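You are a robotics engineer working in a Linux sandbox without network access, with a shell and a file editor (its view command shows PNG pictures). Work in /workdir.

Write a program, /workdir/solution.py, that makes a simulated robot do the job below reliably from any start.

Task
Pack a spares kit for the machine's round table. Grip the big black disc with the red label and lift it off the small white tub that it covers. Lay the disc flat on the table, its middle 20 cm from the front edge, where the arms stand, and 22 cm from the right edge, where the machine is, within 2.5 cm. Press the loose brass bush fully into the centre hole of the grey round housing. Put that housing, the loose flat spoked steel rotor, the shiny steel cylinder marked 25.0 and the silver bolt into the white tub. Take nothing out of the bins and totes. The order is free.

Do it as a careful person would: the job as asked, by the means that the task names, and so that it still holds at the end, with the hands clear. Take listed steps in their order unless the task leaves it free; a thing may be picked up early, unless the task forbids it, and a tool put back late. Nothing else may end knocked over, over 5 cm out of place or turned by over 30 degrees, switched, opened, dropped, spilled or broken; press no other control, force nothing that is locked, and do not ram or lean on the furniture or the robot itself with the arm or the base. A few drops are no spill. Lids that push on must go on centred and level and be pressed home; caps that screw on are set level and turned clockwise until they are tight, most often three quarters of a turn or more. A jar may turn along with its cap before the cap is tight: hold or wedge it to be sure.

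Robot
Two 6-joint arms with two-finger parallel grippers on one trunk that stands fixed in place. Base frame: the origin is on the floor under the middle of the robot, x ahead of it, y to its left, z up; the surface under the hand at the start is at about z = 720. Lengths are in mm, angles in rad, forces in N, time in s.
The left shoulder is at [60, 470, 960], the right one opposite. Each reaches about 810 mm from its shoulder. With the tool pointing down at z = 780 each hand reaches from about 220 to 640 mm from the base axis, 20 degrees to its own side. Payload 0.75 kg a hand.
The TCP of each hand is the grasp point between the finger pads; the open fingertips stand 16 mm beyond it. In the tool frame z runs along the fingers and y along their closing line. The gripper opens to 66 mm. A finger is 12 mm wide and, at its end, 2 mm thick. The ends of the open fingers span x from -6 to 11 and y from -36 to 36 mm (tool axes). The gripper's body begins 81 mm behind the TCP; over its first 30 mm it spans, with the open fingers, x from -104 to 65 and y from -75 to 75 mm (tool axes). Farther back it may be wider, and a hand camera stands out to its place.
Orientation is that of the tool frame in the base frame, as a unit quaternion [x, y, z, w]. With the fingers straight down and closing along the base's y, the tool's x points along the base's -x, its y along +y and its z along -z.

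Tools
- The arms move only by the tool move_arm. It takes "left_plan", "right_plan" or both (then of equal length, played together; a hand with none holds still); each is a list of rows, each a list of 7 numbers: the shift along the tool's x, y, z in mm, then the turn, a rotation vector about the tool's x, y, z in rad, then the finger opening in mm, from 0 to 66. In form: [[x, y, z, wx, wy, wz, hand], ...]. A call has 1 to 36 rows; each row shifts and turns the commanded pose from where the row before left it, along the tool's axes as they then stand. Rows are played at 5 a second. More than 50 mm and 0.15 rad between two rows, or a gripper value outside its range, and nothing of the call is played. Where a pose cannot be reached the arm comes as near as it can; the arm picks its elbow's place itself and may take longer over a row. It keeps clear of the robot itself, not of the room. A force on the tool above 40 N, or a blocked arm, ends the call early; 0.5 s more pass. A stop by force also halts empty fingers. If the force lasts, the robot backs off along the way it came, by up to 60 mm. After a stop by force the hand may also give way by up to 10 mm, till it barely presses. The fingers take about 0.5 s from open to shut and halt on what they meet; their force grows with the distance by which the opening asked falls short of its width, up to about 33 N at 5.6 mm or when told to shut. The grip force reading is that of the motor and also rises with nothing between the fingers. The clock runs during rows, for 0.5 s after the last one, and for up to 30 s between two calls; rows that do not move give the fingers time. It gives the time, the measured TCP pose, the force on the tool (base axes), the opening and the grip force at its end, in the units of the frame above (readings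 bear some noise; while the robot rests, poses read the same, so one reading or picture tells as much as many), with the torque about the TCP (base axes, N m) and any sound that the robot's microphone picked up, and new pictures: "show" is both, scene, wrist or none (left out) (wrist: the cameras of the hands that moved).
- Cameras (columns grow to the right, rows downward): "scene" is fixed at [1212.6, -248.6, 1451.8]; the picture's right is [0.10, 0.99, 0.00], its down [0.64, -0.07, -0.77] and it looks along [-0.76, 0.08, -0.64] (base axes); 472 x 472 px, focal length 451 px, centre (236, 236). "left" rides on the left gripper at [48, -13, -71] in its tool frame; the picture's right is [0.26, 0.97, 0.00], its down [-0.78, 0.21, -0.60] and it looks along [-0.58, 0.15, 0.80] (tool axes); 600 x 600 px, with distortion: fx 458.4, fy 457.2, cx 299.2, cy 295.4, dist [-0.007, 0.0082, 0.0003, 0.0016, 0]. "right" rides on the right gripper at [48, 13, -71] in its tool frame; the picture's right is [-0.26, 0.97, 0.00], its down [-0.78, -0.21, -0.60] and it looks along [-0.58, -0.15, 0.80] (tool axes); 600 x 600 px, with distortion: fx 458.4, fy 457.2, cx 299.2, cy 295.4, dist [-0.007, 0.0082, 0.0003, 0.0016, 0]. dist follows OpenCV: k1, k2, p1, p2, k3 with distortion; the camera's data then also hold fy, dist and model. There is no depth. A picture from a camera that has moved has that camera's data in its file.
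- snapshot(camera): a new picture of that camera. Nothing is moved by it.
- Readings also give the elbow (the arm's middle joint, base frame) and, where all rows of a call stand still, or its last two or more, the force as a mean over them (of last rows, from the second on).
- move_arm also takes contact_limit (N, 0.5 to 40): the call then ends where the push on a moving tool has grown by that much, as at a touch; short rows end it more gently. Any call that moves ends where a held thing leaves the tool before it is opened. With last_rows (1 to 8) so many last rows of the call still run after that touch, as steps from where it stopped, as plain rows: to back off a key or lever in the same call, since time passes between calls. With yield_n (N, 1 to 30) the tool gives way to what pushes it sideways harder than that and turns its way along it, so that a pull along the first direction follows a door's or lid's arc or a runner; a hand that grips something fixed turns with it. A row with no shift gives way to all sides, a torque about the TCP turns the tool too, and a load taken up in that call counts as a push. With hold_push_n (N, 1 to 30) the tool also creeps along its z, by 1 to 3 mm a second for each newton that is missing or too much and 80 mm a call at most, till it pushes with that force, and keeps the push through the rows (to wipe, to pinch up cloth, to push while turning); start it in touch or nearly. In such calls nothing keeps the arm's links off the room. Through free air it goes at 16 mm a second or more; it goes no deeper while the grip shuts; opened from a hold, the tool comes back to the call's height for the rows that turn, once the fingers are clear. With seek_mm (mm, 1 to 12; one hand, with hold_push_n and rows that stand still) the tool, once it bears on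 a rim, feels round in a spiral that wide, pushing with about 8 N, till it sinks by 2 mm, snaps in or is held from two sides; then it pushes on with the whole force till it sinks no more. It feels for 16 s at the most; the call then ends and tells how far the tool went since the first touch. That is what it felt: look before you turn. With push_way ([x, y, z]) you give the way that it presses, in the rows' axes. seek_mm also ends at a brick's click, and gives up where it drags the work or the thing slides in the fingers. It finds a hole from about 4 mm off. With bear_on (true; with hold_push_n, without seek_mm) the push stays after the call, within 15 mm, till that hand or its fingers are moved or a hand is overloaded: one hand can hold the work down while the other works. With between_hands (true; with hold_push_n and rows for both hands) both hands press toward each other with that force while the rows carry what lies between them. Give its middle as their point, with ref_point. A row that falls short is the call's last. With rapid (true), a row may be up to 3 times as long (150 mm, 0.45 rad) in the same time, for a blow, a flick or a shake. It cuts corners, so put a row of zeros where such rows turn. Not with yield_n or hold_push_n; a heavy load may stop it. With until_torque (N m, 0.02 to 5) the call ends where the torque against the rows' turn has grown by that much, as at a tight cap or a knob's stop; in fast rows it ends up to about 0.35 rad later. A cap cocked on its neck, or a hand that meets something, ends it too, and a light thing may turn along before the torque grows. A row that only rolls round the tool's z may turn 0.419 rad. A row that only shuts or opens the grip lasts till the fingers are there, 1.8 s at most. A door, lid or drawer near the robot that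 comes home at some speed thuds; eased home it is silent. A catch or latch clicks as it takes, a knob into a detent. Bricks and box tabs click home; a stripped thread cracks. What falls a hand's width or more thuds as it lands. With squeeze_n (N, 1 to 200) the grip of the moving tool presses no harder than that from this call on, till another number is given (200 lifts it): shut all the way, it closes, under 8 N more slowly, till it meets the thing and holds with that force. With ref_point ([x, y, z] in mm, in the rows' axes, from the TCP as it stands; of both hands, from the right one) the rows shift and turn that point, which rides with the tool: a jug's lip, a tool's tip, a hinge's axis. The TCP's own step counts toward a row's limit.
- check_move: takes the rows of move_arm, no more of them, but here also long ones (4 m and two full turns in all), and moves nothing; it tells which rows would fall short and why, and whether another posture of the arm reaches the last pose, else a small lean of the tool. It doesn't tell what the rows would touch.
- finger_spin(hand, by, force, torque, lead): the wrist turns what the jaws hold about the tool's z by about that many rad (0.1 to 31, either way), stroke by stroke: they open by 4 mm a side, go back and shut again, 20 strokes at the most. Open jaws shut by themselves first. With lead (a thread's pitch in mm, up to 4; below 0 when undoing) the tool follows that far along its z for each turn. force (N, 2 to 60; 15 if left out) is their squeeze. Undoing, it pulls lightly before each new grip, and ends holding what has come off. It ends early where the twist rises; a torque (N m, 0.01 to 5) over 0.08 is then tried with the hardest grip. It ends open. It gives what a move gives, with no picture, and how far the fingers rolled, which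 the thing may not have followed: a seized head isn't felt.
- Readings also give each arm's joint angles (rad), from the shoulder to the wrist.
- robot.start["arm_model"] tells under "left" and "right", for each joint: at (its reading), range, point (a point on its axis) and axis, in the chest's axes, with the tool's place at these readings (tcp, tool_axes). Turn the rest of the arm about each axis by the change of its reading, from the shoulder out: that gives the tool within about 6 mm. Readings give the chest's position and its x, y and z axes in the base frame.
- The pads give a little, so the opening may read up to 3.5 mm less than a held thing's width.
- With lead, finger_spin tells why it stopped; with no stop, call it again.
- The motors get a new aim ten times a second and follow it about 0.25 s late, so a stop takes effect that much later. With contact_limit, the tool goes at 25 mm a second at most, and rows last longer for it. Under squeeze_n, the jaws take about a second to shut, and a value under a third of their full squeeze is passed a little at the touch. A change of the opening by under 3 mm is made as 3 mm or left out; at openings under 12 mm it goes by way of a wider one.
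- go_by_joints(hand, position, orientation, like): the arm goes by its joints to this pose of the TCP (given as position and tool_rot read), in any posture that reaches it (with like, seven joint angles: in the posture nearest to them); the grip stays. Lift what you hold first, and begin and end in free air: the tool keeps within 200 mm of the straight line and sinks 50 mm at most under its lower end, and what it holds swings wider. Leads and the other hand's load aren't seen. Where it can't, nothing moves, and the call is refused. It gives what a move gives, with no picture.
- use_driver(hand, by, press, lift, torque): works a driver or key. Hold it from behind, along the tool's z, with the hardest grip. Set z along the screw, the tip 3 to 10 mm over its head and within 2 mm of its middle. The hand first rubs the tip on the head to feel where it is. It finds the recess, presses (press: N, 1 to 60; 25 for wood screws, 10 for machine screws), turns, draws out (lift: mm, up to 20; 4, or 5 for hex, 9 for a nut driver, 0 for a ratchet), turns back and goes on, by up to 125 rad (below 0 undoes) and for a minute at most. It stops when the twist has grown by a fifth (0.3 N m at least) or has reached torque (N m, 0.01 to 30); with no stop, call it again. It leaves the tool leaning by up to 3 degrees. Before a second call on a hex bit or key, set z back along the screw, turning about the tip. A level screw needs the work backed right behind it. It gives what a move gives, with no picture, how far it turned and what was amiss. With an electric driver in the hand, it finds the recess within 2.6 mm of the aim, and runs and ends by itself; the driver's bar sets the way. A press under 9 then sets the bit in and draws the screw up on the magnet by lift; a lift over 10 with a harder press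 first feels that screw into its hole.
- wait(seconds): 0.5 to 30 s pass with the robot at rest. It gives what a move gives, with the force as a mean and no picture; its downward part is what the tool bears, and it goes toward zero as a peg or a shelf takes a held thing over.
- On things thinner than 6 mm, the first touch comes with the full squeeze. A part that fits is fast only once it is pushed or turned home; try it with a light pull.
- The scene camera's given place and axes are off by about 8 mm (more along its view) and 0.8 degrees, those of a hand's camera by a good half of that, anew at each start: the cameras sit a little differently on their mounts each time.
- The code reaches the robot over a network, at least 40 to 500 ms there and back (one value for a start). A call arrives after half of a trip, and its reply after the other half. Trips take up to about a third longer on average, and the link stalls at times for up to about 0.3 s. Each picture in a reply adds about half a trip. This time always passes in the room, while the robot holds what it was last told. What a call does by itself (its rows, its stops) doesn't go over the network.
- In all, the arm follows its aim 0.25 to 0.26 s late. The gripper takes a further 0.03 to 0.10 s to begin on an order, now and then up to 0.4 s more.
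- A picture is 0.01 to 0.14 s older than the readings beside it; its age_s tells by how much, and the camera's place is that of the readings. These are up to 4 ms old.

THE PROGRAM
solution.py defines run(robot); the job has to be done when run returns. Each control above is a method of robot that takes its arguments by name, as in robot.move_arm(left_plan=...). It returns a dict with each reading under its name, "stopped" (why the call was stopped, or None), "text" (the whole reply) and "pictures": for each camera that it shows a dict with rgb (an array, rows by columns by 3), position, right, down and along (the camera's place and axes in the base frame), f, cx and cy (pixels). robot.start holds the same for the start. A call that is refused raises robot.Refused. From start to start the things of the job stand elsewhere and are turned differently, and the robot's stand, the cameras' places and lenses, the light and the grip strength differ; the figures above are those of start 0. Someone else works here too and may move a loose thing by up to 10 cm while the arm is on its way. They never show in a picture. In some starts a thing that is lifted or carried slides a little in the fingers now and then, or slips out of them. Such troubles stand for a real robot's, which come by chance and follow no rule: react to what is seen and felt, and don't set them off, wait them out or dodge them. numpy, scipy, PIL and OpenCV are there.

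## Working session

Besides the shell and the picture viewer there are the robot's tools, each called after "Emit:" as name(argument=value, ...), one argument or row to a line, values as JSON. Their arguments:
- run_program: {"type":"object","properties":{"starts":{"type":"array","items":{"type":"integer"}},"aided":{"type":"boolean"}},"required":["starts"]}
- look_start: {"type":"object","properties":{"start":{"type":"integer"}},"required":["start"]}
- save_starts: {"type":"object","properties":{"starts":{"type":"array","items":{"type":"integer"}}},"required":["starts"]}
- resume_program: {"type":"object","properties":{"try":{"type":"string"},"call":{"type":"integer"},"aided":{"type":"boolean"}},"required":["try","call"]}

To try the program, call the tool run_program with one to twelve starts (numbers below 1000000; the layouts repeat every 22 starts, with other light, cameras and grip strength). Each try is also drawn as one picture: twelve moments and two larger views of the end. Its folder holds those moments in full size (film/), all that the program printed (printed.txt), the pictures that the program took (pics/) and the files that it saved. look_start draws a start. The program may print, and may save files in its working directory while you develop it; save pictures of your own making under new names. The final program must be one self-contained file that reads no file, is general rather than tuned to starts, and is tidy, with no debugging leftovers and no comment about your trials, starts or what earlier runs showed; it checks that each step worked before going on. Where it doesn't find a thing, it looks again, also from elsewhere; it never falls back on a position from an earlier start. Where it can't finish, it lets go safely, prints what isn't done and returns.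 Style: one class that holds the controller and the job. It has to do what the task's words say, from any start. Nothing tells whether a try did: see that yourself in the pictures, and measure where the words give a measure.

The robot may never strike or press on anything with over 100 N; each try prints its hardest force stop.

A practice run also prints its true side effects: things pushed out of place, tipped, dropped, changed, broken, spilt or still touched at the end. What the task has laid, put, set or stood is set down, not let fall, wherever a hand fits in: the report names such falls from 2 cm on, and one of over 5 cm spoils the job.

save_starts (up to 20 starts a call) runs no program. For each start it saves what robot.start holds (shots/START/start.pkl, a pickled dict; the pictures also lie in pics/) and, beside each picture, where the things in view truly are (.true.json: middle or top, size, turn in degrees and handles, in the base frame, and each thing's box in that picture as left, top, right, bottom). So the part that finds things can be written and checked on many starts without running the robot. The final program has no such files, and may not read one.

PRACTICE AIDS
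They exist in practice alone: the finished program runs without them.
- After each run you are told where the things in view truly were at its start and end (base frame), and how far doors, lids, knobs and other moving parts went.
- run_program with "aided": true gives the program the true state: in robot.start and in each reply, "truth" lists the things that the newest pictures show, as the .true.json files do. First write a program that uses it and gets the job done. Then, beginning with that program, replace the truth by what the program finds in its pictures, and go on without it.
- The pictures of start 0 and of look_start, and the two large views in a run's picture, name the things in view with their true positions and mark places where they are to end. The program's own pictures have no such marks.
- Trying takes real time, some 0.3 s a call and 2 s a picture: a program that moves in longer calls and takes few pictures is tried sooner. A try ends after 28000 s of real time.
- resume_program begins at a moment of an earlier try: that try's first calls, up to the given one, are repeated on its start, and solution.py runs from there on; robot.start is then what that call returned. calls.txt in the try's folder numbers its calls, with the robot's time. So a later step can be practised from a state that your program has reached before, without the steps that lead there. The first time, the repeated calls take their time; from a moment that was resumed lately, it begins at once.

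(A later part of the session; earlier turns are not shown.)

```bash
cd /workdir; cat src/f_seeing.py src/g_planning.py
```

```text
    # ------------------------------------------------------------ seeing

    def take_view(self, arm):
        view = make_view(self.robot.snapshot(camera=arm.hand)["pictures"][arm.hand])
        view.arm, view.q, view.sightings = arm, arm.q, {}
        view.gap, view.load = arm.gap, [arm.held.corners] if arm.held and arm.held.kind != "bush" else []
        self.shots.append(Record(arm=arm, q=arm.q, sightings=view.sightings))
        self.place_view(view)
        return view

    def place_view(self, view):
        """Gives a view the place of its camera, as well as that is known by now."""
        view.p, view.rot = view.arm.camera_p, view.arm.camera_rot
        fingers = [np.vstack([finger_corners(view.gap, side, back) for back in (0, 62)]) for side in (-1, 1)]
        view.free = unhidden(view, fingers + view.load)
        view.p, view.rot = camera_pose(view.arm, view.q)

    def view_from(self, arm, eye, yaw, lean):
        rot = tool_down(*np.radians([yaw, lean]))
        self.set_opening(arm, OPEN)
        self.travel(arm, eye - rot @ arm.camera_p, rot)
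        return self.take_view(arm)

    def look_at(self, arms, point, distance, aside=0.0):
        """A view of a point between the open fingers, from as steeply above as an arm reaches."""
        options = []
        for arm in arms:
            for lean in np.arange(-0.45, 0.5, 0.1):
                rot = tool_down(bearing(point - arm.shoulder) + aside, lean)
                p = point - rot @ (arm.camera_p + distance * arm.camera_rot @ [0, 0.33 if arm.held else -0.15, 1])
                options.append(Record(arm=arm, p=p, rot=rot, cost=2 * lean + 0.5 * arm.parked))
        pose = self.easiest(options, OPEN, self.obstacles(), 20.0)
        if pose is None:
            return None
        self.set_opening(pose.arm, OPEN)
        self.travel(pose.arm, pose.p, pose.rot)
        return self.take_view(pose.arm)

    def find_mount(self, arm, views):
        """Corrects a camera's place on its hand, from the fingers against the brightest backgrounds."""
        view = Record(**vars(views[0]))
        view.p, view.rot = arm.camera_p, arm.camera_rot
        view.grey = np.max([np.minimum(v.grey, 1.0) for v in views], axis=0)
        view.smooth = np.max([np.minimum(v.smooth, 1.0) for v in views], axis=0)
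        mount = fit_mount(view, views[0].gap)
        self.log('mount', arm.hand, mount)
        if mount.merit < 0.5:
            raise Setback(f"the {arm.hand} fingers don't show clearly")
        arm.camera_p = arm.camera_p + mount.shift

    def note(self, view, seen, level, stray):
        """Records a sighting of a thing whose foot is at level. Over stray from its mark, it gets a new one."""
        known, top = self.things.get(seen.kind), SHAPES[seen.kind].top
        if seen.cov is not None:
            sight = seen.base + top * UP - view.p
            along = 0.7 / (SHAPES[seen.kind].radius * seen.scale) + seen.doubt
            seen.cov = seen.cov + np.outer(sight, sight) * along ** 2 + np.eye(3) * (0.1 + 0.3 / seen.scale) ** 2
            slack = 9.0 if seen.kind == "bush" else 1.0  # the bush's grip needs its height as the hand sees it
            seen.base = seen.base + seen.cov[2] / (seen.cov[2, 2] + slack) * (level - seen.base[2])
        moved = known is None or known.mark is None or span(known.mark.xy, seen.base) > stray
        seen.mark, seen.level = Record(xy=seen.base[:2].copy(), anchor=None) if moved else known.mark, level
        if seen.cov is not None:
            view.sightings[seen.kind] = Record(sight=sight @ view.rot, cov=view.rot.T @ seen.cov @ view.rot,
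                                               mark=seen.mark, height=level + top)
        if seen.kind == "tub":
            shoulder = min((arm.shoulder for arm in self.arms.values()), key=lambda at: span(at, seen.base))
            axis = known.yaw if self.uncovered else bearing(seen.base - shoulder)
            seen.yaw = axis + wrap(seen.yaw - axis, np.pi / 2)
        self.things[seen.kind] = seen

    def calibrate(self, rough=False):
        """Finds the arms' errors with which all sightings of each thing agree, on the table top."""
        shots = [shot for shot in self.shots if shot.sightings]
        marks = list({id(s.mark): s.mark for shot in shots for s in shot.sightings.values()}.values())
        column = {id(mark): 24 + 2 * k for k, mark in enumerate(marks)}
        spreads = [1e3 if mark.anchor is None else 2.0 for mark in marks]
        weights = np.r_[ERROR_SPREAD, ERROR_SPREAD, np.repeat(spreads, 2)] ** -2.0
        for patience in (100, 30, 10, 5, 3, 2.5) if rough else (4, 3, 2.5):
            errors = np.concatenate([self.arms[hand].errors for hand in HANDS]
                                    + [m.xy - (m.xy if m.anchor is None else m.anchor) for m in marks])
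            normal, pull = np.diag(weights), -weights * errors
            for shot in shots:
                count, first = len(shot.sightings), 12 * HANDS.index(shot.arm.hand)
                jac, miss, cov = np.zeros((3 * count, len(errors))), np.zeros(3 * count), np.zeros((3 * count,) * 2)
                for k, s in enumerate(shot.sightings.values()):
                    rows, at = slice(3 * k, 3 * k + 3), column[id(s.mark)]
                    sight, jac[rows, first:first + 12], jac[rows, at:at + 2] = sight_of(
                        shot.arm, shot.q, np.r_[s.mark.xy, s.height])
                    miss[rows] = s.sight - sight
                    noise = JOINT_NOISE * jac[rows, first:first + 6]
                    own = s.cov + noise @ noise.T
                    excess = miss[rows] @ np.linalg.solve(own, miss[rows]) / patience ** 2
                    cov[rows, rows] = s.cov + max(excess - 1, 0) * own
                noise = JOINT_NOISE * jac[:, first:first + 6]
                weighted = np.linalg.solve(cov + noise @ noise.T, jac).T
                normal, pull = normal + weighted @ jac, pull + weighted @ miss
            change = np.linalg.solve(normal, pull)
            for k, hand in enumerate(HANDS):
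                self.arms[hand].errors += change[12 * k:12 * k + 12]
            for mark in marks:
                mark.xy += change[column[id(mark)]:][:2]
        self.take_readings(self.reply)

    def take_bearings(self, view, but):
        """Improves the arms' errors by the known things that a view shows."""
        for kind, thing in list(self.things.items()):
            if kind not in ("bolt", but) and thing.mark and not self.holder(kind):
                seen = detect(view, kind, np.r_[thing.base[:2], thing.level], STRAY)
                if seen:
                    self.note(view, seen, thing.level, STRAY)
        self.calibrate()
        self.place_view(view)

    def spot(self, kind, view, reach, middle=None):
        """Whether a view shows a thing within reach of its last place; the sighting is recorded."""
        if view is None:
            return False
        if middle is None:
            middle = np.r_[self.things[kind].base[:2], self.things[kind].level]
        seen = self.search(kind, view, middle, reach)
        self.log_seen(kind, seen, view)
        if seen is not None:
            self.accept(view, seen, middle[2])
        return seen is not None

    def confirm(self, kind, view):
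        """Whether as much of a thing's outline as shows is about at its place, which is set right by it."""
        thing = self.things[kind]
        seen = trace(view, kind, thing.base, thing.yaw, 14.0)
        self.log_seen(kind, seen, view)
        if seen is not None:
            self.accept(view, seen, thing.level)
        return seen is not None

    def accept(self, view, seen, level):
        """Records a sighting, improves the arms' errors by it, and places it anew by them."""
        eye, eye_rot, first = view.p, view.rot, Record(**vars(seen))
        self.note(view, first, level, STRAY)
        self.take_bearings(view, seen.kind)
        seen.base = view.p + view.rot @ ((seen.base - eye) @ eye_rot)
        if seen.cov is None:
            seen.base = seen.base + (view.p - seen.base) * (level - seen.base[2]) / (view.p - seen.base)[2]
        self.note(view, seen, level, STRAY)
        self.log('      ->', seen.base)

    def search(self, kind, view, middle, reach):
        """The best match for a thing on the open table, or None."""
        if kind == "bolt":
            others = [corners_of(thing) for other, thing in self.things.items() if other != kind
                      and (thing.base - view.p) @ view.rot[:, 2] > 50 and not self.holder(other)]
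            seen = find_bolt(Record(**{**vars(view), "free": view.free * unhidden(view, others)}), middle, reach,
                             lambda points: self.inside(points) > 6)
        else:
            seen = detect(view, kind, middle, reach)
        if seen and beside(seen.base[None], self.fixtures).min() > 5 and (
                self.front is None or self.inside(seen.base) > 0):
            return seen
        return None

    def inside(self, points):
        """How far points lie within the table's front and right edges."""
        return np.minimum(*[(edge.point - points) @ edge.normal for edge in (self.front, self.right)])

    def find(self, kind, level=TABLE):
        """Looks for a thing round its last place, then all over the table, and returns the view of it."""
        arms = [arm for arm in self.arms.values() if arm.held] or list(self.arms.values())
        if kind in self.things:
            top = self.things[kind].base + SHAPES[kind].top * UP
            for distance, aside in ((280, 0.0), (330, 0.7), (330, -0.7)):
                view = self.look_at(arms, top, distance, aside)
                if self.spot(kind, view, 130.0):
                    return view
            level = self.things[kind].level
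        for arm in arms:
            for pose in SURVEY[arm.hand][:4]:
                view = self.view_from(arm, *pose)
                if self.spot(kind, view, 400.0, np.array([450, 0, level])):
                    return view
        raise Setback(f"the {kind} is nowhere to be seen")

    def gather(self, kind, views, rough):
        """Records the sightings of a thing at the place on which most of these views agree."""
        level, stray = TABLE + COVER_HEIGHT * (kind == "disc"), 90.0 if rough else 30.0
        middle, reach = (self.things[kind].mark.xy, 30) if not rough and kind in self.things else ((450, 0), 400)
        found = [(view, seen) for view in views if (seen := detect(view, kind, np.r_[middle, level], reach, rough))]
        groups = [[(view, other) for view, other in found if span(other.base, seen.base) < 90] for _, seen in found]
        for view, seen in max(groups, key=lambda group: sum(seen.fit for _, seen in group), default=[]):
            self.note(view, seen, level, stray)

    def survey(self):
        """Measures the arms' errors and maps the table."""
        views = []
        for arm in self.arms.values():
            self.go_to_joints(arm, arm.q)
        for hand, poses in SURVEY.items():
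            own = [self.view_from(self.arms[hand], *pose) for pose in poses]
            self.find_mount(self.arms[hand], own)
            views += own
        for rough in (True, False):
            for view in views:
                self.place_view(view)
                view.sightings.clear()
            for kind in ("disc", "housing", "bush", "cylinder", "rotor"):
                self.gather(kind, views, rough)
            if len(self.things) < 3:
                raise Setback("too few things are in sight")
            self.calibrate(rough)
        for thing in self.things.values():
            thing.base, thing.mark.anchor = np.r_[thing.mark.xy, thing.level], thing.mark.xy.copy()
        for view in views:
            self.place_view(view)
        self.map_table(views)
        bolts = list(filter(None, (self.search("bolt", view, at_height((450, 0), 0), 400) for view in views)))
        if bolts:
            self.note(None, max(bolts, key=lambda seen: seen.fit), TABLE, 0.0)
        self.log_things()

    def map_table(self, views):
        """Finds the table's edges, the row of bins behind the things, and what else lies about."""
        if "disc" not in self.things:
            self.find("disc", TABLE + COVER_HEIGHT)
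        disc = self.things["disc"].base
        front = self.find_edge(views[4], FRONT_VIEWS, at_height((disc[0], -200), 0), np.pi, 200)
        self.right = self.find_edge(views[0], RIGHT_VIEWS, at_height((front.point[0] + 150, -250), 0), -np.pi / 2, 130)
        self.front = front
        normals = np.array([front.normal[:2], self.right.normal[:2]])
        self.goal = at_height(np.linalg.solve(normals, [front.point @ front.normal - FROM_FRONT,
                                                        self.right.point @ self.right.normal - FROM_RIGHT]), 0)
        points, brightest, usual = table_levels(views)
        flat = points.reshape(-1, 3)
        bare = (self.inside(flat) > 15) & (np.linalg.norm(flat[:, :2] - disc[:2], axis=1) > 175)
        bare &= beside(flat, np.vstack([columns_of(t) for t in self.things.values()])).min(1) > 12
        bare = bare.reshape(usual.shape)

        def patches(mask):
            return cv2.morphologyEx((mask & bare).astype(np.uint8), cv2.MORPH_OPEN, np.ones((5, 5))) > 0

        bins = patches(brightest < 0.5) & (points[..., 0] > disc[0]) & (np.abs(points[..., 1] - disc[1]) < 450)
        back = points[bins][:, 0].min(initial=950.0)
        self.fixtures = np.array([PLATFORM, [back + FAR, 0, FAR, BIN_HEIGHT]])
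        clutter = patches(usual < 0.74) & (points[..., 0] < back)
        rims = points[clutter & (cv2.erode(clutter.astype(np.uint8), np.ones((3, 3))) == 0)]
        self.clutter = np.c_[rims[:, :2], np.tile([2.0, CLUTTER_HEIGHT], (len(rims), 1))]
        self.log('edges', self.front, self.right, 'goal', self.goal, 'back', back, 'clutter', len(rims))

    def find_edge(self, view, poses, inside, outward, width):
        edge = table_edge(view, inside, outward, width)
        for pose in poses:
            edge = edge or table_edge(self.view_from(self.arms["right"], *pose), inside, outward, width)
        if edge is None:
            raise Setback("an edge of the table is nowhere to be seen")
        return edge

    # ------------------------------------------------------------ planning

    def obstacles(self, *but):
        """All that is in the way, but for these things and what is in a hand."""
        but += tuple(arm.held.kind for arm in self.arms.values() if arm.held)
        return np.vstack([self.fixtures] + [columns_of(t) for kind, t in self.things.items() if kind not in but])

    def easiest(self, options, gap, columns, margin=1.5):
        """The best of these poses by reach and by room round the hand, or None if none will do."""
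        hand, best = hand_points(gap), None
        for option in options:
            option.cost += strain(option.arm, option.p - 200 * option.rot[:, 2])
        for option in sorted(options, key=lambda o: o.cost):
            if option.cost >= (best.cost if best else np.inf):
                break
            points = hand @ option.rot.T + option.p
            room = clearance(points, columns)
            near = self.clutter[beside(option.p[None], self.clutter)[0] < 70]
            option.cost += (max(14 - min(room, max(clearance(points, near), 0)), 0) / 5) ** 2
            if room > margin and (best is None or option.cost < best.cost) and self.reaches(option):
                best = option
        return best

    def reaches(self, option):
        arm, yaw = option.arm, tool_yaw(option.rot)
        ahead = bearing(option.p - arm.shoulder)
        guess = np.array([ahead, 0.5, 1.3, 0.0, 1.3, ahead - yaw])
        q = true_joints(arm, option.p, option.rot, guess)
        return abs(yaw) < 2.9 and q is not None and q[4] > 0.38 and abs(q[3]) < 1.9

    def stance(self, arm, thing, lean, gap, columns=None, rots=None):
        """The best pose in which an arm has a thing between its fingers, leaning by so much."""
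        ahead = bearing(thing.base - arm.shoulder)
        if rots is None and thing.kind == "bolt":
            rots = [tool_down(thing.yaw + flip, lean, roll)
                    for flip, roll in product((0, np.pi), (0, -0.12, 0.12, -0.24, 0.24))]
        elif rots is None:
            rots = [tool_down(ahead + aside, lean) for aside in TURNS]
        options = [Record(arm=arm, p=grip_place(thing, rot), rot=rot, lean=lean,
                          cost=(wrap(tool_yaw(rot) - ahead) / 1.5) ** 2 + (rot[2, 1] / 0.15) ** 2) for rot in rots]
        return self.easiest(options, gap, self.obstacles(thing.kind) if columns is None else columns)

    def plan_grip(self, kind, onward):
        """The best grip on a thing from which onward(arm, lean) has a pose as well, or None."""
        best = None
        for arm in self.arms.values():
            for lean in LEANS:
                grip = self.stance(arm, self.things[kind], lean, GRIPS[kind].opening)
                if grip and (best is None or grip.cost + (lean / 0.26) ** 2 < best.cost):
                    grip.draw = self.plan_draw(grip, kind)
                    after = grip.draw and onward(arm, lean)
                    if after:
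                        grip.cost += (lean / 0.26) ** 2 + grip.draw.cost + after.cost
                        best = grip if best is None or grip.cost < best.cost else best
        return best

    def plan_draw(self, grip, kind):
        """The best way to slide a gripped thing toward the arm until it is light enough to lift, or None."""
        thing, best = self.things[kind], None
        covers, inward = thing.level > TABLE, bearing(grip.arm.shoulder - thing.base)
        others = {other: columns_of(t) for other, t in self.things.items()
                  if other != kind and not (covers and other == "tub")}

        def touches(path, columns):
            room = beside(path, columns).min(1)
            return room.min() < min(SHAPES[kind].radius + 6, room[0] - 2)

        for aside in np.arange(-6, 7) * 0.15:
            shifts = np.arange(0, 180, 10.0)[:, None] * heading(inward + aside)
            heavy = sum(burden(grip.arm, kind, grip.p + shift, grip.rot) > 1 for shift in shifts)
            path = thing.base + shifts[:heavy + 1]
            blockers = [other for other, columns in others.items() if touches(path, columns)]
            bother = sum(15 if other in self.wedged else 3 for other in blockers)
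            draw = Record(path=path, blockers=[other for other in blockers if other not in self.wedged],
                          cost=heavy / 4 + bother + aside ** 2 * bool(heavy))
            if heavy == 0:
                return draw
            if (heavy < len(shifts) and not touches(path, np.vstack([self.fixtures, self.clutter]))
                    and (span(path[-1], self.goal) > 170 if covers else not blockers)
                    and (best is None or draw.cost < best.cost)):
                best = draw
        return best

    def free_places(self, kind, room):
        """Places on the table with so much room round them, and how crowded each is."""
        places = np.stack([*np.mgrid[270:720:15.0, -420:420:15.0].reshape(2, -1), np.full(30 * 56, TABLE)], -1)
        taken = np.vstack([self.obstacles(kind), self.clutter, self.lane, [*self.goal[:2], SHAPES["disc"].radius, 0]])
        spare = np.minimum(beside(places, taken).min(1), self.inside(places)) - room
        return places[spare > 0], (np.maximum(30 - spare[spare > 0], 0) / 20) ** 2

    def plan_stopover(self, arm, lean, kind, takers):
        """The best pose to set a thing down where one of the takers reaches it: upright, or else leaning."""
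        thing = self.things[kind]
        places, crowding = self.free_places(kind, SHAPES[kind].radius + 10)

        def strains(arm, lean):
            ahead = (places - arm.shoulder) * [1, 1, 0]
            ahead /= np.linalg.norm(ahead, axis=1, keepdims=True)
            return strain(arm, places + 30 * UP + 200 * (np.cos(lean) * UP - np.sin(lean) * ahead))

        own = crowding + strains(arm, lean) + np.linalg.norm(places - thing.base, axis=1) / 150
        for leans, extra in ((LEANS[:3], 0), (LEANS[4:7], 20)):
            costs = own + extra + np.min([strains(taker, leans[1]) for taker in takers], 0)
            for k in np.argsort(costs)[:10]:
                there = set_at(thing, places[k])
                pose = np.isfinite(costs[k]) and self.stance(arm, there, lean, GRIPS[kind].opening)
                if pose and burden(arm, kind, pose.p, pose.rot) < 1 and any(
                        self.stance(taker, there, slant, GRIPS[kind].opening) for taker in takers for slant in leans):
                    pose.cost, pose.base = pose.cost + costs[k], places[k]
                    return pose
        return None

    def plan_packing(self, arm, lean, kind, tub):
        """The best pose to set a thing at its place in a tub that stands so."""
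        if abs(lean) > (2 * TUB_LEAN if kind == "bolt" else TUB_LEAN):
            return None
        side = self.bolt_side or np.sign(wrap(bearing(tub.base - arm.shoulder) - tub.yaw))
        path = tub.base + np.array(LAYOUT[kind]) * [1, side, 1] @ turn(tub.yaw * UP).T
        lean, roll = np.clip(lean, -TUB_LEAN, TUB_LEAN), BOLT_ROLL * side * (kind == "bolt")
        pose = self.stance(arm, Record(kind=kind, base=path[-1], yaw=tub.yaw), lean, GRIPS[kind].width + 6,
                           self.obstacles("tub", kind),
                           [tool_down(tub.yaw, lean, roll), tool_down(tub.yaw + np.pi, lean, -roll)])
        if pose is None or burden(arm, kind, pose.p, pose.rot) > 1.02:
            return None
        pose.path, pose.side = path, side
        return pose

    def plan_insertion(self, arm, lean):
        """The best pose in which the bush is seated in the housing."""
        if not 0 <= lean <= PRESS_LEAN:
            return None
        seated = set_at(self.things["bush"], self.things["housing"].base + SEAT * UP)
        return self.stance(arm, seated, lean, GRIPS["bush"].opening, self.obstacles("bush", "housing"))

    def plan_pressing(self):
        """The best pose from which the fingertips bear on the bush in the housing."""
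        poses = [self.stance(arm, self.things["bushed housing"], lean, OPEN)
                 for arm, lean in product(self.arms.values(), LEANS[:3])]
        return min(filter(None, poses), key=lambda pose: pose.cost + (pose.lean / 0.26) ** 2, default=None)

    def packers(self, tub):
        """The arms that can fill a tub that stands so."""
        return [arm for arm in self.arms.values()
                if all(self.plan_packing(arm, LEANS[2], kind, tub) for kind in LAYOUT if kind not in self.packed)]

    def plan_pinch(self, tub, there):
        """The best poses in which a hand pinches one wall of the tub, where it is and at another place."""
        best, columns = None, self.obstacles("tub")
        for arm, quarter, side, lean in product(self.arms.values(), np.arange(4) * np.pi / 2, (-1, 1), LEANS[:7]):
            poses = [self.stance(arm, set_at(t, t.base + TUB_WALL * heading(t.yaw + quarter + side * np.pi / 2)), lean,
                                 GRIPS["tub"].opening, columns, [tool_down(t.yaw + quarter, lean)])
                     for t in (tub, there)]
            if all(poses):
                poses[0].cost += poses[1].cost + (lean / 0.4) ** 2
                if best is None or poses[0].cost < best[0].cost:
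                    best = poses
        return best
```

```bash
cd /workdir; sed -n 1,260p src/h_job.py
```

```text
    # ------------------------------------------------------------ handling

    def holder(self, kind):
        return next((arm for arm in self.arms.values() if arm.held and arm.held.kind == kind), None)

    def close_in(self, grip, kind):
        """Brings the open fingers before a thing, aiming anew by sight. False if it has been moved."""
        arm, rot, planned = grip.arm, grip.rot, self.things[kind]

        def stays():
            thing = self.things[kind]
            return span(planned.base, thing.base) < 15 and (kind != "bolt" or abs(wrap(thing.yaw - planned.yaw)) < 0.2)

        def view_before(distance):
            self.travel(arm, grip_place(self.things[kind], rot) - distance * rot[:, 2], rot)
            return self.take_view(arm)

        self.set_opening(arm, GRIPS[kind].opening)
        if kind != "disc" and not self.spot(kind, view_before(75.0 if kind == "bolt" else 90.0), 130.0):
            self.find(kind)
        near = 70.0 if kind == "disc" else headroom(kind, rot)
        if stays() and kind != "bolt" and not self.confirm(kind, view_before(near)):
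            self.find(kind)
        self.set_opening(arm, GRIPS[kind].opening)
        return stays()

    def lower(self, arm, p, rot):
        """Goes slowly to a pose among things, and fails if something is in the way."""
        self.move(arm, (p, rot), step=12.0, free=False)
        if span(arm.p, p) > 2 or not -3 < arm.p[2] - p[2] < 1.5:
            self.move(arm, (p, rot), free=False)
        if span(arm.p, p) > 4 or abs(arm.p[2] - p[2]) > 6.5:
            raise Setback(f"something is in the way of the {arm.hand} hand")

    def shut_on(self, arm, thing, lean):
        self.set_opening(arm, 0.0)
        self.play(arm, [arm.command] * 2)
        offset = (thing.base - arm.p) @ arm.rot
        if thing.kind != "tub":
            offset[1] = 0.0
        arm.held = Record(kind=thing.kind, lean=lean, offset=offset, axis=heading(thing.yaw) @ arm.rot,
                          corners=(corners_of(thing) - arm.p) @ arm.rot, borne=False, lifted=False)
        self.check_hold(arm)

    def check_hold(self, arm):
        if not grips(arm):
            raise Setback(f"the {arm.held.kind} is not between the fingers")

    def forget_hold(self, arm):
        """Takes it that the held thing now stands below where it was in the hand."""
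        held, base, arm.held = arm.held, at_height(foot_of(arm), 0), None
        covers = held.kind == "disc" and ("tub" not in self.things or span(base, self.things["tub"].base) < 30)
        self.things[held.kind] = set_at(self.things[held.kind], base + covers * COVER_HEIGHT * UP,
                                        bearing(arm.rot @ held.axis))

    def take(self, kind, onward):
        """Picks a thing up with a grip that suits what comes next, and returns the arm."""
        if self.holder(kind):
            return self.holder(kind)
        self.empty_hands()
        for _ in range(5):
            grip = self.plan_grip(kind, onward)
            if grip is None:
                self.beyond_grip = kind
                raise Setback(f"no hand gets at the {kind}")
            self.log('grip', kind, grip.arm.hand, 'lean', np.degrees(grip.lean), 'yaw', np.degrees(tool_yaw(grip.rot)), 'cost', grip.cost, 'draw', grip.draw.path[-1] - grip.draw.path[0], grip.draw.blockers)
            if self.things[kind].level > TABLE:
                self.lane = np.array([[x, y, SHAPES[kind].radius + 6, 0] for x, y, _ in grip.draw.path])
            if grip.draw.blockers:
                self.stop_over(grip.draw.blockers[0])
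            elif self.close_in(grip, kind):
                break
        else:
            raise Setback(f"the {kind} doesn't keep its place")
        arm, rot, thing = grip.arm, grip.rot, self.things[kind]
        p = grip_place(thing, rot) - self.deeper.get(kind, 0.0) * UP
        before = p - headroom(kind, rot) * rot[:, 2]
        if np.linalg.norm(arm.p - before) > 25:
            self.travel(arm, before - 15 * rot[:, 2], rot)
        self.settle(arm, before, rot)
        self.lower(arm, p, rot)
        self.shut_on(arm, thing, grip.lean)
        self.lift(arm, grip.draw.path[-1] - grip.draw.path[0])
        return arm

    def lift(self, arm, shift):
        """Slides the gripped thing by shift, and lifts it there. The disc draws the tub along."""
        thing, p, rot = self.things[arm.held.kind], arm.p + shift, arm.rot
        if thing.level > TABLE:
            tub = self.things.get("tub", Record(kind="tub", yaw=0.0))
            self.tub_home = at_height(thing.base, 0) if self.tub_home is None else self.tub_home
            self.things["tub"] = set_at(tub, at_height(thing.base + shift, 0))
        if shift.any():
            self.move(arm, (p, rot), step=8.0, free=False)
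        arm.held.borne = True
        for _ in range(2):
            if not arm.held.lifted:
                self.move(arm, (p + 14 * UP, rot), step=10.0)
                arm.held.lifted = arm.p[2] > p[2] + 6
        self.check_hold(arm)
        if not arm.held.lifted:
            raise Setback(f"the {thing.kind} doesn't come up")

    def bring_down(self, arm, path, rot):
        """Takes the held thing's foot over to a path and down along it; returns how far above the end it stays."""
        places = np.array(path) - rot @ arm.held.offset
        self.travel(arm, places[0], rot)
        self.settle(arm, places[0], rot)
        self.check_hold(arm)
        self.move(arm, *[(p, rot) for p in places[1:-1]], (places[-1] - 2 * UP, rot), step=12.0, free=False)
        self.check_hold(arm)
        return arm.p[2] - places[-1][2]

    def put_down(self, arm, base, rot):
        """Sets the held thing down on the table, lets go and draws the fingers clear."""
        kind = arm.held.kind
        try:
            if self.bring_down(arm, [base + 20 * UP, base], rot) > overlap(kind) + 4:
                raise Setback(f"the {kind} has met something on its way down")
        except Setback:
            if kind != "disc" and grips(arm) and span(foot_of(arm), base) < 20:
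                self.clutter = np.vstack([self.clutter, [*base[:2], SHAPES[kind].radius, CLUTTER_HEIGHT]])
            raise
        self.let_go(arm, GRIPS[kind].opening, 45.0)

    def let_go(self, arm, opening, rise):
        self.forget_hold(arm)
        self.play(arm, [led_pose(arm, arm.q, 0)])
        self.set_opening(arm, opening)
        if arm.gap < opening - 2.5:  # fingers that are spread against two walls would take them along
            self.set_opening(arm, arm.gap - 3)
        self.move(arm, (arm.p + rise * UP, arm.rot), step=15.0, free=False)

    def stop_over(self, kind, takers=()):
        """Sets a thing down at a free place where one of these arms, or else either, reaches it easily."""
        takers = takers or self.arms.values()
        arm = self.take(kind, lambda arm, lean: self.plan_stopover(arm, lean, kind, takers))
        pose = self.plan_stopover(arm, arm.held.lean, kind, takers)
        if pose is None:
            raise Setback(f"there is no room for the {kind}")
        self.log('stopover', kind, pose.base)
        self.put_down(arm, pose.base, pose.rot)

    def empty_hands(self):
        for arm in self.arms.values():
            if arm.held:
                self.stop_over(arm.held.kind)

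    def move_tub(self, base, yaw):
        """Takes the tub by a wall to another place: it is lifted while it is empty, and slid after that."""
        tub = self.things["tub"]
        poses = self.plan_pinch(tub, set_at(tub, base, yaw))
        if poses is None:
            raise Setback("no hand gets at the tub")
        here, there = poses
        arm = here.arm
        self.log('pinch', arm.hand, np.degrees(here.lean), np.degrees(tool_yaw(here.rot)), tub.base, '->', base)
        self.set_opening(arm, GRIPS["tub"].opening)
        self.travel(arm, here.p + 45 * UP, here.rot)
        if not self.confirm("tub", self.take_view(arm)):
            self.find("tub")
            raise Setback("the tub has been moved")
        p = here.p + self.things["tub"].base - tub.base
        self.settle(arm, p + 25 * UP, here.rot)
        self.lower(arm, p, here.rot)
        self.shut_on(arm, self.things["tub"], here.lean)
        if self.packed:
            self.move(arm, (there.p, there.rot), step=8.0, free=False)
            self.let_go(arm, GRIPS["tub"].opening, 45.0)
        else:
            arm.held.borne = arm.held.lifted = True
            self.put_down(arm, base, there.rot)
        self.find("tub")

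    def shift_tub(self):
        """Moves the tub to a free place nearby where it can be filled."""
        tub = self.things["tub"]
        places, costs = self.free_places("tub", 88)
        costs += np.linalg.norm(places - tub.base, axis=1) / 30
        costs += np.min([strain(arm, places + 215 * UP) for arm in self.arms.values()], 0)
        for base in places[np.argsort(costs)[:30]]:
            if self.packers(set_at(tub, base)) and self.plan_pinch(tub, set_at(tub, base)):
                self.move_tub(base, tub.yaw)
                return

    def make_room(self, kind):
        """Moves the nearest neighbour away from a thing that the fingers don't get round, if that can help."""
        self.find(kind)
        thing = self.things[kind]
        gaps = {other: beside(thing.base[None], columns_of(t)).min() for other, t in self.things.items()
                if other != kind}
        nearest = min(gaps, key=gaps.get)
        self.log('make room', kind, gaps)
        if gaps[nearest] > 75 or nearest in ("disc", "tub") and not self.uncovered or any(
                self.stance(arm, thing, lean, GRIPS[kind].opening) for arm in self.arms.values() for lean in LEANS[:5]):
            self.wedged.add(kind)
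            return
        self.lane = np.array([[*thing.base[:2], 55, 0]])
        if nearest == "tub":
            self.shift_tub()
        else:
            self.stop_over(nearest)
        self.lane = self.lane[:0]

    # ------------------------------------------------------------ the job

    def lay_disc(self):
        """Lifts the disc off the tub and lays it at its place."""
        there = set_at(self.things["disc"], self.goal)

        def onward(arm, lean):
            return self.stance(arm, there, lean, GRIPS["disc"].opening)

        def laid():
            return self.things["disc"].level == TABLE and span(self.things["disc"].base, self.goal) < 12

        if not self.holder("disc"):
            for kind in [kind for kind in self.things if kind not in ("disc", "tub")]:
                room = beside(self.goal[None], columns_of(self.things[kind])).min() - SHAPES["disc"].radius
                if self.holder(kind) or room < 10:
                    self.stop_over(kind)
        if self.holder("disc") or not laid():
            arm = self.take("disc", onward)
            self.put_down(arm, self.goal, (onward(arm, arm.held.lean) or arm).rot)
        self.lane = self.lane[:0]
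        self.find("disc")
        if not laid():
            raise Setback("the disc lies off its place")
        self.find("tub")
        self.uncovered = True
        pushed, self.wedged = self.wedged & set(self.things), set()
        for kind in pushed:
            self.find(kind)

    def see_bush(self, arm):
        """Sees where the held bush and the housing truly are, and whether the one sticks in the other."""
        view = self.take_view(arm)
        self.check_hold(arm)
        bush = trace(view, "bush", foot_of(arm), 0.0, 9.0)
        self.log_seen("bush", bush, view)
        if bush:
            arm.held.offset = (bush.base - arm.p) @ arm.rot
        foot = foot_of(arm)
        view.load = [(corners_of(set_at(self.things["bush"], foot)) - arm.p) @ arm.rot]
        self.place_view(view)
        if foot[2] > TABLE + SEAT + 12:
            hanging = trace(view, "housing", foot - (SEAT + 3) * UP, 0.0, 5.0)
            standing = trace(view, "housing", self.things["housing"].base, 0.0, 14.0)
            if hanging and foot[2] - hanging.base[2] < SEAT + 8 and not (standing and standing.fit > hanging.fit):
                self.log('HANGING', foot - hanging.base)
                self.things["housing"] = set_at(self.things["housing"], at_height(foot, 0))
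                return True
        if not self.confirm("housing", view):
            self.move(arm, (arm.p + 25 * UP, arm.rot), step=15.0, free=False)
            self.find("housing")
            raise Setback("the housing has been moved")
        foot, housing = foot_of(arm), self.things["housing"].base
        self.log('rel', foot - housing)
        return foot[2] - housing[2] < SEAT + 3.3 and span(foot, housing) < 1.5
```

```bash
cd /workdir; sed -n 260,520p src/h_job.py; cat dev/lib.py dev/driver.py
```

```text
        return foot[2] - housing[2] < SEAT + 3.3 and span(foot, housing) < 1.5

    def move_bush(self, arm, rot, height, step):
        """Takes the bush's foot so high over the hole, aiming off by as much as a push draws the hand aside."""
        foot = self.things["housing"].base + arm.held.aim + (SHAPES["housing"].top + height) * UP
        self.move(arm, (foot - rot @ arm.held.offset, rot), step=step, free=height > 5)

    def touch_bush(self, arm, rot):
        """Sets the bush lightly on the housing; whether it stands on the hole. If not, the aim is corrected.

        That it stands there tells how far it is from the camera, better than its size does.
        """
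        self.move_bush(arm, rot, 0.0, 3.0)
        height = max(self.press(arm, 4.0), 0) - 0.5
        if self.see_bush(arm):
            return True
        foot, hole = foot_of(arm), self.things["housing"].base + SHAPES["housing"].top * UP
        if span(foot, hole) < 0.8:
            return True
        sight = foot + SHAPES["bush"].top * UP - camera_pose(arm, arm.q)[0]
        foot += sight * np.clip(hole[2] + height - foot[2], -2.5, 2.5) / sight[2]
        arm.held.offset = (foot - arm.p) @ arm.rot
        self.log('miss', (foot - hole) @ turn(bearing(hole - arm.shoulder) * UP), 'aim', arm.held.aim)
        miss = (foot - hole) * [1, 1, 0] - 0.3 * heading(bearing(hole - arm.shoulder))
        if np.linalg.norm(miss) > 1.3:
            arm.held.aim = np.clip(arm.held.aim - 0.4 * miss, -3, 3)
        return np.linalg.norm(miss) <= 1.3

    def push_bush(self, arm, rot):
        """Whether the bush comes to stick in the hole: it is seen to have sunk, or it lifts the housing."""
        forces = list(ENTRY_PUSHES)
        for _ in range(12):
            if self.touch_bush(arm, rot):
                self.press(arm, forces.pop(0))
                if self.see_bush(arm):
                    return True
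            self.move_bush(arm, rot, 13.0, 12.0)
            if self.see_bush(arm):
                self.move_bush(arm, rot, -2.0, 3.0)
                self.press(arm, 10.0)
                return True
            if not forces:
                break
        return False

    def enter_bush(self):
        """Takes the bush and pushes it into the hole as far as the fingers let it."""
        for kind in ("bush", "housing"):
            if kind not in self.things:
                self.find(kind)
        for _ in range(2):
            if not self.holder("bush") and not self.plan_grip("bush", self.plan_insertion):
                takers = [arm for arm in self.arms.values()
                          if self.stance(arm, self.things["bush"], LEANS[2], GRIPS["bush"].opening)]
                self.stop_over("housing" if takers else "bush", takers)
        arm = self.take("bush", self.plan_insertion)
        pose = self.plan_insertion(arm, arm.held.lean)
        if pose:
            arm.held.aim = 0.9 * heading(bearing(pose.p - arm.shoulder))
            self.travel(arm, pose.p + 45 * UP, pose.rot)
            self.see_bush(arm)
            self.move_bush(arm, pose.rot, 14.0, 12.0)
            self.see_bush(arm)
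        if not (pose and self.push_bush(arm, pose.rot)):
            self.stop_over("bush")
            raise Setback("the bush doesn't enter the hole")
        self.let_go(arm, GRIPS["bush"].width + 2.5, 16.0)
        del self.things["bush"]
        self.things["bushed housing"] = Record(**{**vars(self.things.pop("housing")), "kind": "bushed housing"})
        self.presser = pose

    def press_bush(self):
        """Presses the bush home with the fingertips, until it is heard to snap in and its flange is seen down."""
        kind = "bushed housing"
        if self.presser is None:
            self.enter_bush()
        else:
            self.empty_hands()
            self.find(kind)
            if not self.plan_pressing():
                self.stop_over(kind)
            self.presser = self.plan_pressing() or self.presser
            if not self.close_in(self.presser, kind):
                raise Setback("the housing has been moved")
        arm, rot = self.presser.arm, self.presser.rot
        for force in PRESSES:
            p = self.things[kind].base + (SEAT + SHAPES["bush"].top + 1) * UP - rot @ (TIP + [3, 0, 0])
            self.set_opening(arm, 12.0)
            self.move(arm, (p + 10 * UP, rot), (p, rot), step=5.0, free=False)
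            self.press(arm, force)
            self.log('top press', arm.p - p)
            if arm.gap > 15:
                self.set_opening(arm, GRIPS["bush"].width + 2.5)
            self.move(arm, (p + 25 * UP, rot), step=15.0, free=False)
            self.set_opening(arm, OPEN)
            view = self.take_view(arm)
            if not self.confirm(kind, view):
                raise Setback("the housing has been moved")
            proud = flange_gap(view, self.things[kind].base)
            self.log('proud', proud, self.snapped, self.robot.truth.get('bush', {}).get('foot_top_z'))
            if proud is not None and (proud < 1.6 if self.snapped else proud < 0.6 and force == PRESSES[-1]):
                return
        raise Setback("the bush is not seen to be home")

    def ready_tub(self):
        """Draws the tub nearer if no arm reaches all over its floor."""
        if not self.packers(self.things["tub"]):
            self.shift_tub()
        if not self.packers(self.things["tub"]):
            raise Setback("the tub is out of reach")

    def pack(self, kind):
        """Puts a thing into the tub."""
        def onward(arm, lean):
            return self.plan_packing(arm, lean, kind, self.things["tub"])

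        if kind in self.packed:
            return
        holder = self.holder(kind)
        if holder and not onward(holder, holder.held.lean):
            self.stop_over(kind, self.packers(self.things["tub"]))
        if not self.holder(kind):
            self.empty_hands()
            self.ready_tub()
            if kind not in self.things:
                self.find(kind)
            for _ in range(2):
                if not self.plan_grip(kind, onward):
                    self.stop_over(kind, self.packers(self.things["tub"]))
        arm = self.take(kind, onward)
        pose = onward(arm, arm.held.lean)
        if pose:
            base = at_height(self.things["tub"].base - 28 * heading(tool_yaw(pose.rot)), 75)
            rot = tool_down(tool_yaw(pose.rot), pose.lean)
            self.travel(arm, base - rot @ arm.held.offset, rot)
            if not self.confirm("tub", self.take_view(arm)):
                self.find("tub")
            pose = onward(arm, arm.held.lean)
        if pose is None:
            raise Setback("the tub has been moved out of reach")
        short = self.bring_down(arm, pose.path, pose.rot)
        self.log('short', short)
        if pose.path[-1][2] + short + SHAPES[kind].top > TABLE + SHAPES["tub"].top + 5:
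            raise Setback(f"the {kind} has met something on its way into the tub")
        self.let_go(arm, GRIPS[kind].width + (7 if kind == "bolt" else 5), TABLE + 95 - pose.path[-1][2] - short)
        if not self.lies_in_tub(kind, let_go_there=True):
            raise Setback(f"the {kind} has come down beside the tub")
        self.bolt_side = pose.side

    def lies_in_tub(self, kind, let_go_there=False):
        """Whether a look into the tub shows a thing; one let go in there may be hidden, if it isn't beside it."""
        view, tub = self.find("tub"), self.things["tub"]
        middle = at_height(tub.base, LAYOUT[kind][-1][2])
        if kind == "bolt":
            seen = find_bolt(view, middle, 45.0, lambda points: within(tub, points) > 9, 0.6)
        else:
            seen = detect(view, kind, middle, 40.0)
        self.log('in tub', kind, seen and (seen.base - tub.base) @ turn(tub.yaw * UP), seen and seen.fit)
        if seen is None and let_go_there:
            self.spot(kind, view, 200.0)
        if seen or let_go_there and within(tub, self.things[kind].base) > 0:
            self.packed[kind] = self.things.pop(kind)
        return kind in self.packed

    def return_tub(self):
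        """Slides the tub back to where it stood."""
        for _ in range(3):
            tub = self.things["tub"]
            if span(tub.base, self.tub_home) < 25:
                return
            self.move_tub(self.tub_home, tub.yaw)
        raise Setback("the tub is not back at its place")

    def recover(self):
        """After a setback: draws the hands up, looks for what has been lost, and makes room where it lacked."""
        for arm in self.arms.values():
            if arm.parked:
                continue
            lost = arm.held.kind if arm.held and not (arm.held.lifted and grips(arm)) else None
            if lost:
                arm.strength *= 0.95 if grips(arm) and lost != "tub" else 1.0
                if lost in self.deeper and not arm.held.lifted:
                    self.deeper[lost] = min(self.deeper[lost] + 2.5, 5.0)
                self.forget_hold(arm)
                self.play(arm, [led_pose(arm, arm.q, 0)])
            if arm.held is None and arm.opening == 0:
                self.set_opening(arm, min(arm.gap + 12, OPEN))
            height = max(arm.p[2], min(arm.p[2] + 50, TABLE + 100))
            cramped = arm.cramped
            with suppress(Setback):
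                self.move(arm, (np.r_[arm.p[:2], height], arm.rot), step=15.0, free=False)
            if cramped or arm.cramped:
                self.go_to_joints(arm, np.r_[arm.q[0], EASY_POSTURE])
                arm.cramped = False
            over_tub = lost in LAYOUT and self.uncovered and within(self.things["tub"], self.things[lost].base) > -30
            if lost and not (over_tub and self.lies_in_tub(lost)):
                self.find(lost)
        kind, self.beyond_grip = self.beyond_grip, None
        if kind in self.things:
            self.make_room(kind)

    def attempt(self, step, *arguments):
        """Whether a step of the job gets done within a few tries."""
        for _ in range(ATTEMPTS):
            try:
                if self.upset:
                    self.recover()
                step(*arguments)
                self.upset = False
                return True
            except (Setback, self.robot.Refused) as setback:
                print(f"Setback: {setback}")
                self.log('SETBACK', setback)
                self.upset = True
        return False

    def withdraw(self):
        """Sets down whatever is still held, at a free place or else just where it is, and takes both hands away."""
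        with suppress(Setback):
            self.empty_hands()
        for arm in self.arms.values():
            if arm.held:
                with suppress(Setback):
                    self.move(arm, (arm.p - (foot_of(arm)[2] - TABLE) * UP, arm.rot), step=8.0, free=False)
                self.let_go(arm, GRIPS[arm.held.kind].opening, 70.0)
        for arm in self.arms.values():
            self.set_opening(arm, OPEN)
            self.park(arm)

    def work(self):
        """Does the job step by step, and prints what is left undone."""
        surveyed = self.attempt(self.survey)
        laid = surveyed and self.attempt(self.lay_disc)
        pressed = surveyed and self.attempt(self.press_bush)
        *lower, topmost = LAYOUT
        for kind in lower * 2 + [topmost]:
            if self.uncovered and kind not in self.packed and (self.presser or kind != "bushed housing"):
                self.attempt(self.pack, kind)
        done = {"laying the disc": laid, "pressing the bush home": pressed,
                **{f"packing the {kind}": kind in self.packed for kind in LAYOUT}}
        if self.uncovered:
            done["putting the tub back"] = self.attempt(self.return_tub)
            done["laying the disc"] = self.attempt(self.lay_disc)
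        done["clearing the hands"] = self.attempt(self.withdraw)
        undone = [name for name in done if not done[name]]
        print("Not done: " + ", ".join(undone) if undone else "The kit is packed.")


def run(robot):
    KitPacker(robot).work()
import glob,pickle,time
_src=''.join(open(f).read() for f in sorted(glob.glob('/workdir/src/[a-z]_*.py')))
open('/workdir/tmp/all.py','w').write(_src)
exec(compile(_src,'/workdir/tmp/all.py','exec'))
np.set_printoptions(suppress=True,linewidth=220,precision=1)
NAME={'disc':'disc','housing':'tall housing','bushed housing':'tall housing','bush':'brass bush','cylinder':'setting master','rotor':'rotor','bolt':'bolt','tub':'weighing tub'}
class Spy:
    def __init__(s,r): s.r=r; s.start=r.start; s.Refused=r.Refused; s.log=[('start',{},r.start)]; s.truth={}; s.eat(r.start)
    def eat(s,rep):
        for t in rep.get('truth') or []:
            for k,n in NAME.items():
                if t['name']==n and 'centre' in t and t['centre'][0]<s.truth.get('disc0',[600])[0]+130:
                    if k in s.truth and k in('rotor','bush','housing','bushed housing') and np.linalg.norm(np.subtract(t['centre'],s.truth[k]['centre']))>5 and t['centre'][0]>s.truth.get('disc0',[600])[0]+90: continue
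                    s.truth[k]=t
                    if k=='disc': s.truth.setdefault('disc0',t['centre'])
    def __getattr__(s,n):
        def f(**kw):
            rep=getattr(s.r,n)(**kw); s.log.append((n,kw,rep)); s.eat(rep); return rep
        return f
class Dev(KitPacker):
    def __init__(s,robot):
        s.f=open('out.txt','w'); s.views=[]; super().__init__(Spy(robot))
    def log(s,*a): print(f'[{len(s.robot.log)-1}]',*[round(x,2) if isinstance(x,float) else x for x in a],file=s.f,flush=True)
    def log_move(s,arm,goal,q,way):
        s.log('  mv',arm.hand[0],'t',s.reply['t'],'to',goal[0].round(0),'err',(arm.p-goal[0]).round(1),'D %.0f'%np.linalg.norm(arm.p-200*arm.rot[:,2]-arm.shoulder),'F',s.reply[arm.hand+'_contact_force'],'gap',arm.gap,arm.held.kind if arm.held else '',s.reply['text'][s.reply['text'].find('ound'):][:40] if 'ound' in s.reply['text'] else '')
    def log_seen(s,kind,seen,view):
        tr=s.robot.truth.get(kind); tr=(tr['centre'],tr['foot_top_z'][0],tr['yaw'],tr['tilt']) if tr else None
        s.views.append(dict(i=len(s.robot.log)-1,kind=kind,seen=seen and {k:v for k,v in vars(seen).items() if k!='mark'},p=view.p,rot=view.rot,gap=view.gap,load=view.load,hand=view.arm.hand,cp=view.arm.camera_p,cr=view.arm.camera_rot))
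        s.log('  see',kind,*((seen.base,'yaw %.0f fit %.2f view %.2f'%(np.degrees(seen.yaw),seen.fit,seen.in_view)) if seen else ('NONE',)),'truth',tr)
    def log_things(s):
        for k,t in s.things.items():
            tr=s.robot.truth.get(k)
            s.log('   ',k,t.base,'truth err',(t.base[:2]-tr['centre'][:2]) if tr else None)
        for h,a in s.arms.items(): s.log('   ',h,np.degrees(a.errors[:6]),a.errors[6:9],np.degrees(a.errors[9:]))
    def save(s): pickle.dump(s.robot.log,open('log.pkl','wb')); pickle.dump(s.views,open('views.pkl','wb'))
def resume(robot,d,call):
    L=pickle.load(open(f'/workdir/runs/{d}/log.pkl','rb')); now=robot.start
    class W:
        start=L[0][2]; Refused=robot.Refused
        def __getattr__(s,n): return getattr(robot,n)
    J=Dev(W()); J.take_readings(now)
    for h,a in J.arms.items():
        for n,kw,r in L[1:call+1]:
            if n=='go_by_joints' and kw['hand']==h: a.command=np.array(kw['position']),Rotation.from_quat(kw['orientation']).as_matrix()
            for row in kw.get(h+'_plan') or []:
                p,rot=a.command; a.command=p+rot@row[:3],rot@turn(row[3:6]); a.opening=row[6]
            if r['stopped'] and kw.get(h+'_plan'): a.command=read_pose(r,h)
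    return J
class Hybrid:
    """Replays a run's first calls from its log, then goes on with the real robot."""
    def __init__(s,robot,d,n):
        s.r=robot; s.L=pickle.load(open(f'/workdir/runs/{d}/log.pkl','rb'))[:n+1]; s.start=s.L[0][2]; s.i=0; s.Refused=robot.Refused; s.off=0
    def __getattr__(s,name):
        def f(**kw):
            s.i+=1
            if s.i>=len(s.L): return getattr(s.r,name)(**kw)
            n,k,r=s.L[s.i]; assert n==name,(s.i,n,name)
            for h in HANDS:
                if h+'_plan' in kw:
                    d=np.abs(np.sum(kw[h+'_plan'],0)-np.sum(k[h+'_plan'],0))[:3].max()
                    if d>0.2: print('REPLAY DIFFERS',s.i,round(d,2))
            return r
        return f
class Dropper(Dev):
    """Dev only: opens the fingers in mid carry. drops: list of (kind, test(J, foot, gone)), each used once."""
    drops=(); halt=None
    def play(s,arm,commands):
        if arm.held and arm.held.lifted and s.drops and s.drops[0][0]==arm.held.kind and len(commands)>3:
            kind,test=s.drops[0]; p0,r0=arm.command
            for k,(p,rot) in enumerate(commands):
                foot=foot_of(arm)+p-p0+(rot-r0)@arm.held.offset
                if test(s,foot,np.linalg.norm(foot-s.things[kind].base)):
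                    s.drops=s.drops[1:]; s.log('DROP',kind,foot)
                    super().play(arm,commands[:k+1]+[commands[k]]*2)
                    arm.opening=min(GRIPS[kind].width+14,OPEN); super().play(arm,[arm.command]*3)
                    super().play(arm,[(arm.command[0]+12*UP,arm.command[1])])
                    arm.opening=0.0; super().play(arm,[arm.command]*4)
                    raise Setback('the held thing left the tool')
        super().play(arm,commands)
def start_no():
    import os,re
    m=re.search(r'start(\d+)',os.getcwd()); return int(m[1]) if m else os.getcwd()
import sys; sys.path.insert(0,'/workdir/dev')
from lib import *
def run(robot):
    J=Dev(robot)
    try: J.work()
    finally: J.save()
```

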